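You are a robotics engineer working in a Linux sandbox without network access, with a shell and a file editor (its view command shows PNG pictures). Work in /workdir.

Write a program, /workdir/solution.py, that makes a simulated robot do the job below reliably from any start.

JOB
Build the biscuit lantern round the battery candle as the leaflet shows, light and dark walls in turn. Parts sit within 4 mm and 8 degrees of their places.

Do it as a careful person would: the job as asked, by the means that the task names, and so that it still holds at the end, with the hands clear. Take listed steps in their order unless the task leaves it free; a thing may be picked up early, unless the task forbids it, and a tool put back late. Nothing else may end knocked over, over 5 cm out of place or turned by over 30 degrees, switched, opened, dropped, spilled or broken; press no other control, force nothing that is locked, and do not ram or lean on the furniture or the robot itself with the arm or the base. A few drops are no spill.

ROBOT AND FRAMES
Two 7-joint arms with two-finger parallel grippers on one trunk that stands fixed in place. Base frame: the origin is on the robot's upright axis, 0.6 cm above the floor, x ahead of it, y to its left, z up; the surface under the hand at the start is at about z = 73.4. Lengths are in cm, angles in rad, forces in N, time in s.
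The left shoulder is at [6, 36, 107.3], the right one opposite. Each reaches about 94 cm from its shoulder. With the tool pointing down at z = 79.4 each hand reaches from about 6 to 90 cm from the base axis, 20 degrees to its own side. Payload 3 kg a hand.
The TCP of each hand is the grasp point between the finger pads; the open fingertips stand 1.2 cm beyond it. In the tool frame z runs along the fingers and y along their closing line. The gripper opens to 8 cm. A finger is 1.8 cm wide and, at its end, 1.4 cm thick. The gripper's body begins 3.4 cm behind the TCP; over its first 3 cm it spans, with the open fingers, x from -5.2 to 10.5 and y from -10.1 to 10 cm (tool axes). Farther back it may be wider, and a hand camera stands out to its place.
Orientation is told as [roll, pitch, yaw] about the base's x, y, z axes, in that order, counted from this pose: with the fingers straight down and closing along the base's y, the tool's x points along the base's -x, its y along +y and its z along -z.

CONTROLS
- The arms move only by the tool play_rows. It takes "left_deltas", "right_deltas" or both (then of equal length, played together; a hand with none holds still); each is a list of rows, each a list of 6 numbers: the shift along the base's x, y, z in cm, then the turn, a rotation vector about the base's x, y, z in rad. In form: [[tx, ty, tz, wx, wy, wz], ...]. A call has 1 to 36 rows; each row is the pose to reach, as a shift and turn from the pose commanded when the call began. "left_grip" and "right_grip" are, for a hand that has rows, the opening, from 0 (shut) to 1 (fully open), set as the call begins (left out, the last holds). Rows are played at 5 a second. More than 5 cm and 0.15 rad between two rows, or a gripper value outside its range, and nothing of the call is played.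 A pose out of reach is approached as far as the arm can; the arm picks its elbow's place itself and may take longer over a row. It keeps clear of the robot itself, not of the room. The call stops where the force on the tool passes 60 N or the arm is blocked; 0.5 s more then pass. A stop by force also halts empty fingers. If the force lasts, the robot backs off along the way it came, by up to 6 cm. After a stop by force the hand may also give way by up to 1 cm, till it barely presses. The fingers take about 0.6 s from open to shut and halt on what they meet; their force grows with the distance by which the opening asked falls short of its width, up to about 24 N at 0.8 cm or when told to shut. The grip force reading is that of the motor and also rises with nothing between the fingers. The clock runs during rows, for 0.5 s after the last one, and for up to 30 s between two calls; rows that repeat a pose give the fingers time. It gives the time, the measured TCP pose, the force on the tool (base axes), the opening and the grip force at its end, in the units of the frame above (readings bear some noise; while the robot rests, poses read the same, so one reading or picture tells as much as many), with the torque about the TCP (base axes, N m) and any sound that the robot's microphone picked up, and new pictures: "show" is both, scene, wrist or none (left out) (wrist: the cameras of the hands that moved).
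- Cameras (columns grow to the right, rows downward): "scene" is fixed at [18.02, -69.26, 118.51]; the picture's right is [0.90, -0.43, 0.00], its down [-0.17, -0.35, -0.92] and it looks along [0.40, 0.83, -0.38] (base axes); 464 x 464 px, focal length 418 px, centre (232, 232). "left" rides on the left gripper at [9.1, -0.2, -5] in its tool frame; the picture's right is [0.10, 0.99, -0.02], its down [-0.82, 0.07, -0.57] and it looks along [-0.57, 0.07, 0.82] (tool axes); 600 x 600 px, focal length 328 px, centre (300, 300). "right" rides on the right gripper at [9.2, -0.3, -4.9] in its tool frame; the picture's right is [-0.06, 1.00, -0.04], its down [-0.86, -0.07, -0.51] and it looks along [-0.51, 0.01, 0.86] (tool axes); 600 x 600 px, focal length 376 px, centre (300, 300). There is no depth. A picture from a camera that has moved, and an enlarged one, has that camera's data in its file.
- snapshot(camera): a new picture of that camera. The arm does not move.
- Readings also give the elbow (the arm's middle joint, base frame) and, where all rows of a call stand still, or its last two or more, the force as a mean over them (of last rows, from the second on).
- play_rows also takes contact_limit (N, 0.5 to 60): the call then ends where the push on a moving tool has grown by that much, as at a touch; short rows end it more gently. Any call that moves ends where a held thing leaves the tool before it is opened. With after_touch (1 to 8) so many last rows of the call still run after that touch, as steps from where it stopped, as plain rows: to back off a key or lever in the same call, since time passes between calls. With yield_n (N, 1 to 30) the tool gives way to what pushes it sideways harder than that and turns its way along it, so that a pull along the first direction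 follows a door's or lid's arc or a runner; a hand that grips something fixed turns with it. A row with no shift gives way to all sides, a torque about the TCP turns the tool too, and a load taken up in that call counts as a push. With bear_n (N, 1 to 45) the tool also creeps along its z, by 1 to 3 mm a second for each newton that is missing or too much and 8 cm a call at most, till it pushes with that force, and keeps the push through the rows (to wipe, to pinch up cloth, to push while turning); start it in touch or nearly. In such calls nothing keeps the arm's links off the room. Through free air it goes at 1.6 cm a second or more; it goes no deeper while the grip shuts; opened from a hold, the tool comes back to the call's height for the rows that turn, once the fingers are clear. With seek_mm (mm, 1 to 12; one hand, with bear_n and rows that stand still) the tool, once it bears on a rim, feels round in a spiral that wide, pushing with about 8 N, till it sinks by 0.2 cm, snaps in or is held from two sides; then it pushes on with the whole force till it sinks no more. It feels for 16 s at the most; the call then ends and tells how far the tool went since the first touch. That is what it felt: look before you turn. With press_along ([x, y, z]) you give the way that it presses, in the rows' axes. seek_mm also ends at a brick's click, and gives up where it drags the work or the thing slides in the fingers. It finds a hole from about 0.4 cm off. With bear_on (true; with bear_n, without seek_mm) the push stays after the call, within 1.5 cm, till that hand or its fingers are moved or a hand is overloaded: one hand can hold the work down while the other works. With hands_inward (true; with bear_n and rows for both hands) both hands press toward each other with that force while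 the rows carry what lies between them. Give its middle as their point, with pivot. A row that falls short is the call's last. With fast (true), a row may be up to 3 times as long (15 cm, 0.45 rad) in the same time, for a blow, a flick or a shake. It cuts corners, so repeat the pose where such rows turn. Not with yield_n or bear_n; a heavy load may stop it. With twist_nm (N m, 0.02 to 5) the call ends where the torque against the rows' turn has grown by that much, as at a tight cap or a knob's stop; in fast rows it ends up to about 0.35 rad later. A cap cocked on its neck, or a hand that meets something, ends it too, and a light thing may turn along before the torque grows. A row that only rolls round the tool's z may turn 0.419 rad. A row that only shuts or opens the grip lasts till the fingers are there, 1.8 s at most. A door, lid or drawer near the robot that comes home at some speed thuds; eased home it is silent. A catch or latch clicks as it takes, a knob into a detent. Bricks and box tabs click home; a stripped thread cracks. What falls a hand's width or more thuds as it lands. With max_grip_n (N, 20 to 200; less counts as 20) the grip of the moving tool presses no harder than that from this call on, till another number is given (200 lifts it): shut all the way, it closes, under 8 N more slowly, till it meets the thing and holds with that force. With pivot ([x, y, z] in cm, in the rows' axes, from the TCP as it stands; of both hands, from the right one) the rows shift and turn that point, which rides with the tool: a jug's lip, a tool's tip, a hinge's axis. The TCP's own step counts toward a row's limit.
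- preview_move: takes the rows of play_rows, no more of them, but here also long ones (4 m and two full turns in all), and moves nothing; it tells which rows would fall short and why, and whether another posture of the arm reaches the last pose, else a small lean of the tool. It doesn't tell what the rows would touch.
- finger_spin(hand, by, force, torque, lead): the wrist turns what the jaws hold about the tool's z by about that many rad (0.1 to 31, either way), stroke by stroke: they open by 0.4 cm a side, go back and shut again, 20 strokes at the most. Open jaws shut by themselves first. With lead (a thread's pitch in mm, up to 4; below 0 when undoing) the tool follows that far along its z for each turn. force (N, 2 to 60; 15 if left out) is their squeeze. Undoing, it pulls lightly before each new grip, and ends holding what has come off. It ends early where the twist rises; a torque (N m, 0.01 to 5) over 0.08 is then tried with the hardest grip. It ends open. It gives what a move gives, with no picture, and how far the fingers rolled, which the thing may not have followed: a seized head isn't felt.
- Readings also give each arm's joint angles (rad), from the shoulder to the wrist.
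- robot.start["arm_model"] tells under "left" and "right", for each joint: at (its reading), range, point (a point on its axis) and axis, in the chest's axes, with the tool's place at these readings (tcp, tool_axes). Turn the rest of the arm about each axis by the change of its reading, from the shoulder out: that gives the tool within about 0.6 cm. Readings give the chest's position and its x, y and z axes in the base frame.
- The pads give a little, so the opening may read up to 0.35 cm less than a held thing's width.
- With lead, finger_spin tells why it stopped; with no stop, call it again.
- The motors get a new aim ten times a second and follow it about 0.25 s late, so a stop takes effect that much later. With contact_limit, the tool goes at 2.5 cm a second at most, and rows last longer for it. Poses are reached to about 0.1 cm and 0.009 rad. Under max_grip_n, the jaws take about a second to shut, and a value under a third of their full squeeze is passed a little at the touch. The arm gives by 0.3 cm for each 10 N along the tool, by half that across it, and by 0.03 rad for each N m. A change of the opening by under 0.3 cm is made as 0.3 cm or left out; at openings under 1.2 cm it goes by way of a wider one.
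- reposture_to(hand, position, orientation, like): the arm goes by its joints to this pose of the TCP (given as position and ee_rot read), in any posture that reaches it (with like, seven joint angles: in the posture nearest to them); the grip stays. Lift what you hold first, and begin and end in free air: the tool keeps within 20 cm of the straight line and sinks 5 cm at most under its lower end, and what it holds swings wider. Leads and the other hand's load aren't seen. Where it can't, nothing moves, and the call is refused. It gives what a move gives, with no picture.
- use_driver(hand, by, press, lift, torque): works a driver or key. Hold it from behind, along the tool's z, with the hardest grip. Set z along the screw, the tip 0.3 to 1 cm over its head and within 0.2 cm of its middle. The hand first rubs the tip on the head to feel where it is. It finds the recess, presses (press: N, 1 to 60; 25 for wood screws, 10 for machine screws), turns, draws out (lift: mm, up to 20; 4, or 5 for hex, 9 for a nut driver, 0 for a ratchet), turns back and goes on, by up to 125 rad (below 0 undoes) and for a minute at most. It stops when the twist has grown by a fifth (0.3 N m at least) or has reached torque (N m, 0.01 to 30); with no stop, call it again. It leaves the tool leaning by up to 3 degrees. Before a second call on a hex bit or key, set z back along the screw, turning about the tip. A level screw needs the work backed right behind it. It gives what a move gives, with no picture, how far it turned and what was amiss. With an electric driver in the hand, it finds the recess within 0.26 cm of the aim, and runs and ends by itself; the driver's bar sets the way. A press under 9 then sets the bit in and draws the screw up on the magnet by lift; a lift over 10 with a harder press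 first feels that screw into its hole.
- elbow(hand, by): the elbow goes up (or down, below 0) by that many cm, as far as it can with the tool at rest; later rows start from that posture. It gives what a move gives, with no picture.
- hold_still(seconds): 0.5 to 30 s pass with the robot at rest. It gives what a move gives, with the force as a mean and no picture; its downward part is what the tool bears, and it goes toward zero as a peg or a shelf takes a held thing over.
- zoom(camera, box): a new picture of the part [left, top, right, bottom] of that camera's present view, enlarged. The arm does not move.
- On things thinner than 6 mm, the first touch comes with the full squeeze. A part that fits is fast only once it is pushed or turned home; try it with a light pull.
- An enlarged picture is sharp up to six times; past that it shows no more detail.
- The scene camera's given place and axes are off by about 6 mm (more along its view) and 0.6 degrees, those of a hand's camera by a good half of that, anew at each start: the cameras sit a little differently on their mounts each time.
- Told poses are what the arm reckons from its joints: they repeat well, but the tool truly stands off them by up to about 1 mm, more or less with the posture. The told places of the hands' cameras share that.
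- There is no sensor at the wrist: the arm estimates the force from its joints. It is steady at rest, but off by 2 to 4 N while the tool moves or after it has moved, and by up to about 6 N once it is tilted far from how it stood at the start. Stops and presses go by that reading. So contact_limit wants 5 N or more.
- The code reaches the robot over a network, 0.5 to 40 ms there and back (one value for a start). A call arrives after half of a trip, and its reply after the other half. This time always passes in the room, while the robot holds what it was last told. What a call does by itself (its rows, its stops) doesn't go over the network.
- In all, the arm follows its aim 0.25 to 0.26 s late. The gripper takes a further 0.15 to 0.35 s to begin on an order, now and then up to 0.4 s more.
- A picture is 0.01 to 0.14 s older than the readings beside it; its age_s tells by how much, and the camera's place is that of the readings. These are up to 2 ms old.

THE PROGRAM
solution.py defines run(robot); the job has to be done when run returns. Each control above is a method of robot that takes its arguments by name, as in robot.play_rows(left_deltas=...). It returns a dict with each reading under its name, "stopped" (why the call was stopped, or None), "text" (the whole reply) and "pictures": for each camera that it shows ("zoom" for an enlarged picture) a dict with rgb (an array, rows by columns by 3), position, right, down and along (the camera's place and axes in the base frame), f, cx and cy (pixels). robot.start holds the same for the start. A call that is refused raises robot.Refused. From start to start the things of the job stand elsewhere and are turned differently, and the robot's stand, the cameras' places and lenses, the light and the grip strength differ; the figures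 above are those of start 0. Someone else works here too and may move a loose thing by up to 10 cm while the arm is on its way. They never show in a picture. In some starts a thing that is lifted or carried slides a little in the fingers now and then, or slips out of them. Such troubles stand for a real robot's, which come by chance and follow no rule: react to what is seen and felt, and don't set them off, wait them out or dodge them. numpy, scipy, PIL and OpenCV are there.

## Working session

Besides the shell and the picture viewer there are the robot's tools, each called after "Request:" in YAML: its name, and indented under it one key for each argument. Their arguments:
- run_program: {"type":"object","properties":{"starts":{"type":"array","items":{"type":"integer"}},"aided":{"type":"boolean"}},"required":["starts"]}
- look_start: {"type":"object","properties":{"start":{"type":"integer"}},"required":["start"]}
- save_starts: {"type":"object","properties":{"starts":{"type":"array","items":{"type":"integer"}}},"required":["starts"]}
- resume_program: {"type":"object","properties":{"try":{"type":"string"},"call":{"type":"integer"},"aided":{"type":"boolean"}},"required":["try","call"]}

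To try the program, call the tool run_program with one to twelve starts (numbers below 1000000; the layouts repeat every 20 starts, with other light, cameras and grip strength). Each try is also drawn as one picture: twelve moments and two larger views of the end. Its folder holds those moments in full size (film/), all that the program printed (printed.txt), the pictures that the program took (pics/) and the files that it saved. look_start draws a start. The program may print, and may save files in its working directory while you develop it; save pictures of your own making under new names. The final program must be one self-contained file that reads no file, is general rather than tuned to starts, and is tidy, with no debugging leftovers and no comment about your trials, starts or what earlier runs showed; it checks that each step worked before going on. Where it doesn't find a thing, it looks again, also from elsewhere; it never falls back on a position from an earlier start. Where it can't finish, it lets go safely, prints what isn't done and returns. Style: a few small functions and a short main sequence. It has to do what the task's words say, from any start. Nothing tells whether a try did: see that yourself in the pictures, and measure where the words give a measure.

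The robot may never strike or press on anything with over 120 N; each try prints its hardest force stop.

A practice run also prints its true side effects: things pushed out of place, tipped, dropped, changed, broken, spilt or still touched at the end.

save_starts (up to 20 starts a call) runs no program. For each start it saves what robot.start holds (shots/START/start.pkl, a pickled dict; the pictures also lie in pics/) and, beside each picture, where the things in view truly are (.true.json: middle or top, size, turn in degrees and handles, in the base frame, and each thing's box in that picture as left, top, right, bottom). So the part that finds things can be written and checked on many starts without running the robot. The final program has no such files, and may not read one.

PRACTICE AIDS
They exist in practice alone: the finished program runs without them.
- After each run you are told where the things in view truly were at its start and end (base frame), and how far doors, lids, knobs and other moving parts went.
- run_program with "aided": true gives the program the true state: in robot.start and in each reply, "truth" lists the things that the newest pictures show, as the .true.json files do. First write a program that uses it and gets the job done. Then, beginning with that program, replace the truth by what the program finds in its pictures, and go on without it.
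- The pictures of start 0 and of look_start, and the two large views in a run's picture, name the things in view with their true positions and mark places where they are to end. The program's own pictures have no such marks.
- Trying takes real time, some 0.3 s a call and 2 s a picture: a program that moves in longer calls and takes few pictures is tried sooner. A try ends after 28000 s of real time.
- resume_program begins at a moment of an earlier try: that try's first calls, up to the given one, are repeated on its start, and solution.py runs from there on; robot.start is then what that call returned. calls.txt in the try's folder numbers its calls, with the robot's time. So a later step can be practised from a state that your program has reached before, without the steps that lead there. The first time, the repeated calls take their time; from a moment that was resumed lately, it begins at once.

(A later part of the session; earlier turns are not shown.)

View /workdir/v/a.jpg

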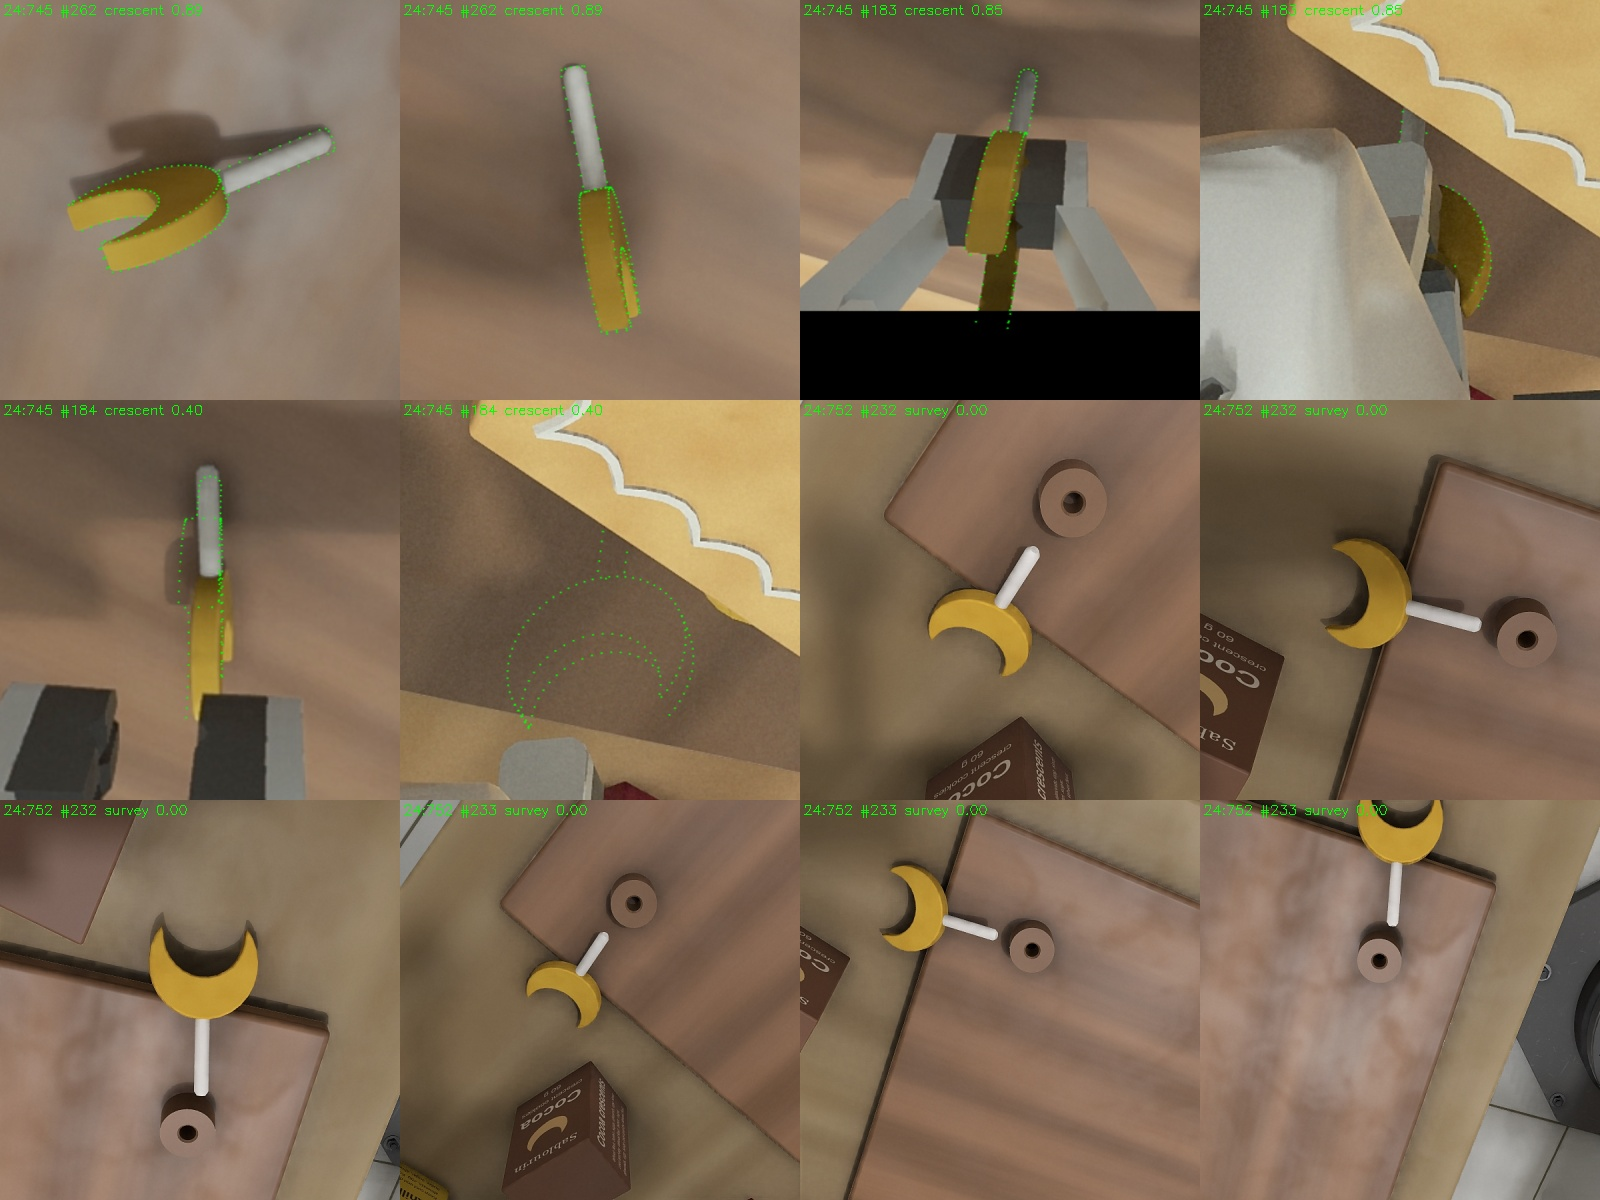

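```bash
cd /workdir && ls && wc -l src/*.py && cat src/a_geometry.py src/b_parts.py
```

```text
base0.py
base1.py
basefit.pkl
build.sh
data.py
dev
e1.txt
ed.py
lay.py
meas.py
mont.py
o1.txt
o2.txt
pics
runs
shots
show.py
solution.py
src
src_016
src_018
src_019
src_020
src_021
src_022
src_024
start0
sv.py
t1.py
t10.py
t11.py
t2.py
t20.py
t21.py
t22.py
t23.py
t3.py
t30.py
t31.py
t32.py
t33.py
t34.py
t35.py
t36.py
t37.py
t38.py
t39.py
t4.py
t40.py
t41.py
t42.py
t43.py
t44.py
t45.py
t46.py
t47.py
t48.py
t49.py
t5.py
t50.py
t51.py
t52.py
t53.py
t54.py
t55.py
t56.py
t57.py
t58.py
t6.py
t7.py
t8.py
t9.py
tones.pkl
v
  130 src/a_geometry.py
   95 src/b_parts.py
  117 src/c_vision.py
   99 src/d_find.py
  221 src/e_arm.py
   81 src/f_setup.py
  179 src/g_bench.py
  146 src/h_plan.py
  327 src/i_job.py
 1395 total
import contextlib
import copy
import functools
import itertools
from collections import Counter
from dataclasses import dataclass

import cv2
import numpy as np
from numpy.linalg import inv, norm
from scipy import ndimage, optimize
from scipy.spatial import cKDTree
from scipy.spatial.transform import Rotation

X, Y, Z = np.eye(3)
DOWN = np.diag([-1.0, 1, -1, 1])
TABLE = 73.4


class Trouble(Exception):
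    """A step did not go as planned."""


# ---------------------------------------------------------------- geometry

def frame(shift=(0, 0, 0), turn=(0, 0, 0)):
    """4 x 4 pose from a shift and a rotation vector, or a stack of poses from stacks of them."""
    shift, turn = np.broadcast_arrays(np.asarray(shift, float), np.asarray(turn, float))
    pose = np.zeros(shift.shape[:-1] + (4, 4))
    pose[..., :3, :3] = Rotation.from_rotvec(turn.reshape(-1, 3).copy()).as_matrix().reshape(shift.shape + (3,))
    pose[..., :3, 3], pose[..., 3, 3] = shift, 1
    return pose


def turn_of(pose):
    return Rotation.from_matrix(pose[..., :3, :3].reshape(-1, 3, 3)).as_rotvec().reshape(pose.shape[:-2] + (3,))


def twist_of(pose):
    return np.r_[pose[:3, 3], turn_of(pose)]


def moved(pose, points):
    return np.asarray(points) @ np.swapaxes(pose[..., :3, :3], -1, -2) + pose[..., None, :3, 3]


def raised(pose, height):
    return frame(np.multiply.outer(height, Z)) @ pose


def spun(angle, axis=Z):
    return frame(turn=np.multiply.outer(angle, axis))


def unit(vectors):
    return vectors / np.maximum(norm(vectors, axis=-1, keepdims=True), 1e-9)


def swing(a, b):
    """Shortest rotation vector that takes the direction a to b."""
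    axis = np.cross(a, b)
    return unit(axis) * np.arctan2(norm(axis, axis=-1), np.sum(a * b, axis=-1))[..., None]


def circle(count):
    return np.arange(count) * 2 * np.pi / count


def lathe(profile, sides=32):
    """Vertex grid of a solid turned from an anticlockwise (radius, height) outline; a flat faces x."""
    radius, height = np.array(profile, float).T[:, :, None]
    angle = (np.arange(sides + 1) + 0.5) * 2 * np.pi / sides
    radius = radius / np.cos(np.pi / sides)
    return np.stack([radius * np.cos(angle), radius * np.sin(angle), height + 0 * angle], axis=-1)


def box(low, high):
    low, high = np.array(low, float), np.array(high, float)
    return (lathe([(0, -1), (1, -1), (1, 1), (0, 1)], 4) + 1) / 2 * (high - low) + low


class Shape:
    """Solids as triangles, points on their edges (with the two faces' normals) and points on their faces."""

    def __init__(self, *grids, spacing=0.25):
        triangles, edges, skin = [], [], []
        for solid, grid in enumerate(grids):
            a, b = grid[:, :-1], grid[:, 1:]
            c, d = np.roll(b, -1, axis=0), np.roll(a, -1, axis=0)
            normals = unit(np.cross(c - a, d - b))
            for i, j in np.argwhere(norm(normals, axis=-1) > 0.5):
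                p, q, r, s, normal = a[i, j], b[i, j], c[i, j], d[i, j], normals[i, j]
                triangles += [(p, q, r), (p, r, s)]
                for end, other in (q, normals[i - 1, j]), (s, normals[i, j - 1]):
                    edges += [(p + t * (end - p), unit(end - p), normal, other)
                              for t in self.steps(norm(end - p), spacing)]
                skin += [np.r_[(p + u * (q - p)) * (1 - v) + (s + u * (r - s)) * v, normal, solid]
                         for v in self.steps(norm(s - p), spacing)
                         for u in self.steps(norm((q - p) * (1 - v) + (r - s) * v), spacing)]
        self.triangles, self.edges, self.skin = np.array(triangles), np.array(edges), np.array(skin)
        self.corners = np.unique(self.triangles.reshape(-1, 3).round(4), axis=0)
        self.points = np.vstack([self.corners, self.edges[:, 0], self.skin[:, :3]])
        self.middle = (self.corners.min(axis=0) + self.corners.max(axis=0)) / 2
        self.radius = norm(self.corners - self.middle, axis=1).max()

    @staticmethod
    def steps(length, spacing):
        count = int(np.ceil(length / spacing - 1e-6))
        return (np.arange(count) + 0.5) / max(count, 1)

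    def outline(self, pose, eye, screens=()):
        """Edge points that show from eye, and the edges' directions there."""
        point, along, first, second = np.swapaxes(self.edges, 0, 1)
        sight = moved(inv(pose), [eye]) - point
        facing = np.sum(first * sight, axis=1) > 0, np.sum(second * sight, axis=1) > 0
        rim = facing[0] != facing[1]
        crease = (np.sum(first * second, axis=1) < 0.3) | (abs((first - second) @ pose[2, :3]) > 0.55)
        keep = np.flatnonzero(rim | crease & facing[0])
        keep = keep[~hidden(eye, moved(pose, point[keep]), np.vstack([moved(pose, self.triangles), *screens]))]
        return point[keep], along[keep]


def hidden(eye, points, triangles):
    """Which points lie behind one of the triangles, seen from eye."""
    corners = triangles - eye
    sides = np.cross(np.roll(corners, -1, axis=1), np.roll(corners, -2, axis=1))
    volume = np.sum(sides[:, 0] * corners[:, 0], axis=1)
    real = abs(volume) > 1e-4
    u, v, w = np.float32(sides[real] / volume[real, None, None]).swapaxes(0, 1) @ np.float32(points - eye).T
    return ((u >= 0) & (v >= 0) & (w >= 0) & (u + v + w > 1.002)).any(axis=0)


# ---------------------------------------------------------------- the kit (cm, at scale 1; z = 0 is a part's foot)

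FLOOR, RAIL, SLOT, WALL_HEIGHT = 1.82, 3.0, 4.8, 8.77
BOARD_MIDDLE, BOARD_HALF, BOARD_THICKNESS = np.array([-2, 0]), np.array([17.5, 31]), 1.2
PLUG, DECK, TUBE, RING_HEIGHT = 0.8, 1.4, 6.6, 1.3
CEILING = FLOOR + WALL_HEIGHT - 0.68


def disc(radius, low, high, sides=32):
    return lathe([(0, low), (radius, low), (radius, high), (0, high)], sides)


def ring(radius):
    return [lathe([(0.85, 0), (radius - 0.06, 0), (radius, 0.06), (radius, 1.24), (radius - 0.06, 1.3), (0.85, 1.3)])]


def crescent():
    angle = np.linspace(-1, 1, 25)[:, None]
    outer = 1.98 * (np.sin(2.26 * angle) * X - np.cos(2.26 * angle) * Z) + 4.78 * Z
    inner = 1.54 * (np.sin(1.71 * angle) * X - np.cos(1.71 * angle) * Z) + 5.78 * Z
    return [np.array([outer + 0.34 * Y, outer - 0.34 * Y, inner - 0.34 * Y, inner + 0.34 * Y]), disc(0.28, 0, 2.8, 12)]


def edge_grips(*heights):
    """Grips across a flat part's edges, also askew for when it lies tilted."""
    return [(height, 1.5 - 1.8 * abs(skew), circle(2) + np.pi / 2 + skew, 2 + 6 * abs(skew))
            for skew in (0, 0.2, -0.2, 0.35, -0.35) for height in heights]


WALL = [box((-2.29, -0.3, 0), (2.29, 0.3, WALL_HEIGHT))]
SOLIDS = {
    "holders": [box((x + side - 0.3, y - 2, 0), (x + side + 0.3, y + 2, 1.4))
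                for x in (-10.4, -2.6, 5.2) for y in (16.4, 25) for side in (-0.66, 0.66)]
    + [disc(1.1, 0, 1.4, 12) + [-14.5, -26.5, 0]],
    "base": [lathe([(5.135, FLOOR), (5.608, FLOOR), (5.608, RAIL), (5.305, RAIL), (5.135, 2.83)], 6),
             lathe([(3.992, FLOOR), (4.468, FLOOR), (4.468, 2.84), (4.308, RAIL), (3.992, RAIL)], 6),
             lathe([(1.915, FLOOR), (2.353, FLOOR), (2.353, 2.39), (2.04, 2.39), (1.915, 2.265)]),
             disc(6.39, 1.19, FLOOR, 6), disc(8, 0, 1.19, 48)],
    "candle": [lathe([(0, 0), (1.8, 0), (1.8, 1.74), (1.72, 1.82), (0, 1.82)]),
               lathe([(0, 1.82), (0.22, 1.82), (0.4, 2.4), (0.28, 2.95), (0.05, 3.5), (0, 3.5)], 12)],
    "star wall": WALL,
    "arch wall": WALL,
    "roof": [disc(5.99, PLUG, DECK, 6), disc(4.3, 0, PLUG, 6),
             lathe([(0.35, DECK), (0.7, DECK), (0.7, 6.48), (0.58, TUBE), (0.43, TUBE), (0.35, 6.5)], 20)],
    "large ring": ring(2.8),
    "small ring": ring(2.1),
    "dome": [lathe([(0.83, 0), (1.66, 0), (1.77, 0.55), (1.73, 1.15), (1.48, 1.75), (1.1, 2.2), (0.83, 2.2)])],
    "crescent": crescent(),
}
# Colour of a face that looks up: log of green against white, of red against green, of green against blue.
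TONES = {"base": (-0.1, 0.02, 0.02), "candle": (-0.18, 0.03, 0.05), "star wall": (-0.45, 0.28, 0.67),
         "arch wall": (-1.33, 0.43, 0.45), "roof": (-0.44, 0.25, 0.64), "large ring": (-1.37, 0.43, 0.43),
         "small ring": (-0.4, 0.25, 0.64), "dome": (-0.47, 0.35, -0.08), "crescent": (-0.29, 0.26, 1.22)}
# Grips: height on the part, how much higher the fingers may still take it, the hand's headings, how awkward it is.
ROUND, FACES = circle(24), circle(2)
WALL_GRIPS = [(7.8, 0.4, FACES, 0), (7, 1.2, FACES, 1), (4.4, 1.6, FACES, 1.5)] + edge_grips(7.5, 6, 4.4, 2.8, 1.3)
RING_GRIPS = [(0.65, 1.3, ROUND, 0)]
GRIPS = {"candle": [(1.9, 0.6, ROUND, 0), (2.3, 0.2, ROUND, 0), (0.9, 0.4, ROUND, 0)],
         "star wall": WALL_GRIPS, "arch wall": WALL_GRIPS, "roof": [(4.6, 1.0, ROUND, 0)],
         "large ring": RING_GRIPS, "small ring": RING_GRIPS, "dome": [(0.75, 1.05, ROUND, 0)],
         "crescent": [(4.1, 0.4, FACES, 0)] + edge_grips(4.78)}
# Seats: the place on the base, the headings that count, how deep the part goes in, how far it may slide home by itself.
SEATS = {"candle": ((FLOOR + 0.08) * Z, ROUND, 0.5, 0.1),
         "star wall": (FLOOR * Z - SLOT * X, circle(3), RAIL - FLOOR, 0.1),
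         "arch wall": (FLOOR * Z + SLOT * X, circle(3), RAIL - FLOOR, 0.1),
         "roof": (CEILING * Z, circle(6), 0.68, 0.1),
         "large ring": ((CEILING + DECK) * Z, ROUND, TUBE - DECK, 1.1),
         "small ring": ((CEILING + DECK + RING_HEIGHT) * Z, ROUND, TUBE - DECK - RING_HEIGHT, 1.1),
         "dome": ((CEILING + DECK + 2 * RING_HEIGHT) * Z, ROUND, TUBE - DECK - 2 * RING_HEIGHT, 1.1),
         "crescent": ((CEILING + TUBE - 2.3) * Z, circle(1), 2.3, 0.6)}
WALLS = "star wall", "arch wall"
# The flat parts, and on how many sides they can lie.
FLAT = {"star wall": 4, "arch wall": 4, "crescent": 2}
STEPS = ["candle"] + 3 * ["star wall"] + 3 * ["arch wall"] + ["roof", "large ring", "small ring", "dome", "crescent"]


@dataclass(eq=False)
class Thing:
    kind: str
    shape: Shape
    pose: np.ndarray

    @property
    def middle(self):
        return moved(self.pose, [self.shape.middle])[0]

    @property
    def capsized(self):
        """Whether it is the dome on its head, which one hand alone cannot right."""
        return self.kind == "dome" and self.pose[2, 2] < -0.5

    def turned_over(self):
        return Thing(self.kind, self.shape, self.pose @ frame(2 * self.shape.middle, np.pi * Y))
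```

```bash
cd /workdir && cat src/c_vision.py src/d_find.py
```

```text
# ---------------------------------------------------------------- seeing

class View:
    """One picture with its camera's pose and white, and the triangles of the hands that screen it."""

    def __init__(self, picture, pose, white, screens):
        self.rgb = np.asarray(picture["rgb"], np.float32)
        self.pose, self.f = pose, picture["f"]
        self.centre = np.array([picture["cx"], picture["cy"]]) - 0.5
        self.white, self.screens = white, screens

    def project(self, points):
        local = (points - self.pose[:3, 3]) @ self.pose[:3, :3]
        return local[..., :2] / np.maximum(local[..., 2:], 0.1) * self.f + self.centre

    def shows(self, pixels):
        return ((pixels > 2) & (pixels < len(self.rgb) - 3)).all(axis=-1)

    def colours(self, pixels):
        """Colours at these pixels, as shares of white."""
        grid = pixels.reshape(len(pixels), -1, 2).astype(np.float32)
        found = cv2.remap(self.rgb, grid, None, cv2.INTER_LINEAR, borderMode=cv2.BORDER_REPLICATE)
        return found.reshape(pixels.shape[:-1] + (3,)) / self.white.astype(np.float32)

    def edge_field(self, pixels, faint):
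        """Strength (0 to 1) and doubled direction of the edges on this grid of pixels, as complex numbers."""
        flat = np.sqrt(self.colours(pixels))
        vivid = 2 * flat - 1.4 * flat.mean(axis=2, keepdims=True)
        slope = (cv2.Sobel(vivid, -1, 0, 1) + 1j * cv2.Sobel(vivid, -1, 1, 0)) / 4
        return -np.sum(slope ** 2, axis=2) / (np.sum(abs(slope) ** 2, axis=2) + faint ** 2)


def edge_profiles(view, shape, pose, step, span, screens):
    """Contrast across each visible model edge, in steps (cm), and how a small motion of the part shifts that edge."""
    point, along = shape.outline(pose, view.pose[:3, 3], view.screens + list(screens))
    keep = np.flatnonzero(view.shows(view.project(moved(pose, point))))
    if len(keep) < 8:
        return np.zeros((0, 2 * span + 1)), np.zeros((0, 6))
    keep = keep[::1 + len(keep) // 500]
    point, along = moved(pose, point[keep]), along[keep] @ pose[:3, :3].T
    pixel = view.project(point)
    scale = view.f / np.mean((point - view.pose[:3, 3]) @ view.pose[:3, 2])
    tangent = unit(view.project(point + 0.01 * along) - pixel)
    normal = tangent[:, ::-1] * [1, -1]
    motions = [X, Y, Z] + [np.cross(axis, point - pose[:3, 3]) for axis in (X, Y, Z)]
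    shifts = [np.sum((view.project(point + 1e-3 * m) - pixel) * normal, axis=1) / scale / 1e-3 for m in motions]

    def strip(offset):
        across = (np.arange(-span, span + 1) * step * scale + offset)[:, None, None] * normal[:, None, None]
        beside = np.linspace(-1, 1, 4)[:, None] * np.clip(0.08 * scale, 1, 4) * tangent[:, None, None]
        return view.colours(pixel[:, None, None] + across + beside).mean(axis=2)

    half = max(0.7 * step * scale, 1.2)
    change = np.sqrt(strip(half)) - np.sqrt(strip(-half))
    return norm(2 * change - 1.4 * change.mean(axis=2, keepdims=True), axis=2), np.array(shifts).T


def nudged(pose, twist):
    """The pose shifted, and turned about its own origin, in base axes."""
    return frame(pose[:3, 3] + twist[:3], twist[3:]) @ frame(-pose[:3, 3]) @ pose


def best_twist(support, shifts, start, spread):
    """Random search for the motion that puts most edges on their support; unit is the allowed give."""
    rng = np.random.default_rng(0)
    rows, span = np.arange(len(support)), support.shape[1] // 2
    best, cover = start, np.eye(6) * spread ** 2
    for count in 3000, 700, 700, 700:
        trials = np.vstack([best, rng.multivariate_normal(best, cover, count)])
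        index = np.clip(np.rint((trials - start) @ shifts.T), -span, span).astype(int) + span
        score = support[rows, index].mean(axis=1) - 0.002 * np.sum(trials ** 2, axis=1)
        elite = trials[np.argsort(-score)[:25]]
        best, cover = elite[0], np.cov(elite.T) * 0.7
    return best


def fit(shape, pose, views, give, screens=(), steps=(0.1, 0.05, 0.025, 0.012, 0.012)):
    """Pose that lays the model's edges on those in the pictures, and the share of edges that are met.

    give: six twists (columns, or their diagonal) by which the pose may well be off."""
    give, x, quality = np.diag(give) if np.ndim(give) == 1 else give, np.zeros(6), 0.0
    for stage, step in enumerate(steps):
        span = 24 if stage == 0 else 12
        found = [edge_profiles(view, shape, nudged(pose, give @ x), step, span, screens) for view in views]
        contrast, shifts = np.vstack([f[0] for f in found]), np.vstack([f[1] for f in found]) @ give / step
        if len(contrast) == 0:
            return pose, 0.0
        support = contrast ** 2 / (contrast ** 2 + 0.05 ** 2)
        if step > 0.02:
            spread = min(1.0, span / 3 / np.sqrt(np.mean(np.sum(shifts ** 2, axis=1))))
            x = best_twist(ndimage.gaussian_filter1d(support, 0.8, axis=1), shifts, x, spread)
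            continue
        offsets, rows = np.arange(-span, span + 1), np.arange(len(contrast))
        contrast = ndimage.gaussian_filter1d(contrast, 1, axis=1)
        peaks = (contrast == ndimage.maximum_filter1d(contrast, 3, axis=1)) * (abs(offsets) < span) * support
        index = np.argmax(peaks * np.exp(-(offsets / 7) ** 2), axis=1)
        wanted = offsets[index] + shifts @ x
        for _ in range(8):
            weight = peaks[rows, index] / (1 + ((wanted - shifts @ x) / 2.5) ** 2)
            x = np.linalg.solve(shifts.T * weight @ shifts + 40 * np.eye(6), shifts.T * weight @ wanted)
        quality = np.mean(peaks[rows, index] * (abs(wanted - shifts @ x) < 7))
    return nudged(pose, give @ x), quality


def upside_down(wall, scale, views):
    """Whether the line of white icing that marks a wall's foot shows at the top of its model."""
    band = np.mgrid[-1.8:1.8:37j, 0.3:1, 1.2:2:9j].reshape(3, -1).T
    band, white = band[abs(band[:, 0]) > 0.9], np.zeros(2)
    for view in views:
        sight = unit(moved(inv(wall.pose), [view.pose[:3, 3]])[0])
        foot = band * [1, np.sign(sight[1]), 1]
        ends = np.array([foot, WALL_HEIGHT * Z + foot * [1, 1, -1]]) * scale
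        blue = view.colours(view.project(moved(wall.pose, ends)))[..., 2]
        white += sight[1] ** 2 * np.ptp(np.percentile(blue, [30, 90], axis=1), axis=0)
    return white[1] > 1.3 * white[0]


def alike(kind, colours, upness=1.0):
    """How near these colours are to that of the kind, on faces that look up by so much."""
    tone = np.log(colours + 0.02) @ [[0, 1, 0], [1, -1, 1], [0, 0, -1]] + 0.75 * (1 - upness) * X
    misses = (np.minimum(tone, 1.35) - TONES[kind]) / [0.55, 0.12, 0.14 + 0.12 * abs(TONES[kind][2])]
    return np.exp(-0.5 * np.sum(misses ** 2, axis=-1)).astype(np.float32)


def likeness(kind, shape, pose, views):
    """Share of the part's faces that show in its colour."""
    skin = shape.skin[shape.skin[:, 6] == 0]
    skin = skin[::1 + len(skin) // 300]
    points, normals = moved(pose, skin[:, :3]), skin[:, 3:6] @ pose[:3, :3].T
    met, seen = 0, 1e-9
    for view in views:
        sight, pixels = view.pose[:3, 3] - points, view.project(points)
        area = np.maximum(np.sum(normals * sight, axis=1), 0) / norm(sight, axis=1) ** 3 * view.shows(pixels)
        met, seen = met + area @ alike(kind, view.colours(pixels), normals[:, 2:]), seen + area.sum()
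    return met / seen


class Survey:
    """Pictures laid over each other on level sheets above the board; things are sharp on the sheet at their height."""
    CELL = np.array([0.2, 0.2, 0.4])

    def __init__(self, views, board):
        self.views, self.board, self.sheets = views, board, {}
        self.grid = np.mgrid[-140:115, -200:200, 0:1].T[0].swapaxes(0, 1) * self.CELL

    def sheet(self, level):
        """Mean colours and mean field of edges."""
        if level not in self.sheets:
            points = moved(self.board, self.grid + level * self.CELL * Z)
            colours, field, cover = 0, 0, 1e-12
            for view in self.views:
                pixels = view.project(points)
                weight = view.shows(pixels) / np.sum((points - view.pose[:3, 3]) ** 2, axis=2) ** 2
                field = field + weight * view.edge_field(pixels, 0.07)
                colours, cover = colours + weight[..., None] * np.sqrt(view.colours(pixels)), cover + weight
            self.sheets[level] = np.float32(colours / cover[..., None]) ** 2, np.complex64(field / cover)
        return self.sheets[level]

    def match(self, shape, rest, edges, stain):
        """How well the part's top outline and colour are met at each cell, with the part posed as rest."""
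        def some(rows, count):
            return np.rint(np.random.default_rng(0).permutation(rows)[:count]).astype(int)

        point, along = shape.outline(rest, 500 * Z)
        along = along @ rest[:3, :3].T
        rim = some(np.c_[moved(rest, point) / self.CELL, np.arctan2(along[:, 1], along[:, 0]) * 8 / np.pi], 60)
        faces = some(moved(rest, shape.skin[shape.skin[:, 3:6] @ rest[2, :3] > 0.4, :3]) / self.CELL, 20)
        outline = sum(np.roll(edges(level, way % 8), (-i, -j), (0, 1)) for i, j, level, way in rim)
        colour = sum(np.roll(stain(level), (-i, -j), (0, 1)) for i, j, level in faces)
        return outline / len(rim) * np.sqrt(colour / len(faces))

    def peaks(self, kind, shape, poses, count):
        """Scores and poses of the best matches, one for a place, with the part in any of the poses at any cell."""
        edges = functools.lru_cache(64)(lambda level, way: np.float32((self.sheet(level)[1] / 1j ** (way / 2)).real))
        stain = functools.cache(lambda level: alike(kind, self.sheet(level)[0]))
        best, which = 0, 0
        for index, pose in enumerate(poses):
            score = self.match(shape, pose, edges, stain)
            best, which = np.maximum(best, score), np.where(score > best, index, which)
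        order = np.argsort(-(best * (best == ndimage.maximum_filter(best, 7))).ravel())[:count]
        return [(best[i, j], self.board @ frame(self.grid[i, j]) @ poses[which[i, j]])
                for i, j in zip(*np.unravel_index(order, best.shape))]


def rests(kind, shape, table, fallen):
    """Ways in which a part stands or leans on the board's edge, or else lies, with its middle over the origin."""
    if kind == "base":
        ways = [(0, circle(12) / 6, [0])]
    elif kind == "roof":
        ways = [(0.2 * X, circle(24), [table, 0])] if fallen else [(0, circle(12) / 6, [table, 0])]
    elif kind in FLAT and fallen:
        ways = [(np.pi / 2 * X, circle(36), [table, 0, 0.8, 1.5]), (np.pi / 2 * Y, circle(36) / 2, [table, 0]),
                (0, circle(24) / 2, [table])] + [(tilt * X, circle(24), [0]) for tilt in (0.4, 0.7, 1.0, 1.3)]
    elif kind in FLAT:
        ways = [(0, circle(24) / 2, [0])]
    elif fallen:
        ways = [(tilt * X, circle(12), [table, 0, 1.6]) for tilt in (0.3, 0.7, np.pi / 2, 1.9, 2.4)]
        ways += [(tilt * X, [0], np.arange(table, 3.5, 0.4)) for tilt in (0, np.pi)]
    else:
        ways = [(0, [0], [table, 0]), (0.3 * X, circle(4), [table]), (0.6 * X, circle(4), [table])]
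    turned = [(spun(heading) @ frame(turn=tilt) @ frame(-shape.middle), ground)
              for tilt, headings, grounds in ways for ground in grounds for heading in headings]
    return [raised(pose, ground - moved(pose, shape.corners)[:, 2].min()) for pose, ground in turned]


def level_outlines(views, middle):
    """Points, round the middle, on the outlines of whatever stands there: bent edges on which the views agree."""
    grid, found = np.mgrid[-14:14:0.2, -14:14:0.2, 0:1].T[0] + middle, []
    for height in np.arange(0.4, 11, 0.4):
        field = np.mean([view.edge_field(view.project(grid + height * Z), 0.03) for view in views], axis=0)
        lines, count = ndimage.label(abs(field) > 0.6, np.ones((3, 3)))
        length, *way = (ndimage.sum_labels(a, lines, range(count + 1)) for a in (abs(field), field.real, field.imag))
        found.append(grid[(lines > 0) & ((length - np.hypot(*way))[lines] > 8)] + height * Z)
    return np.vstack(found)
```

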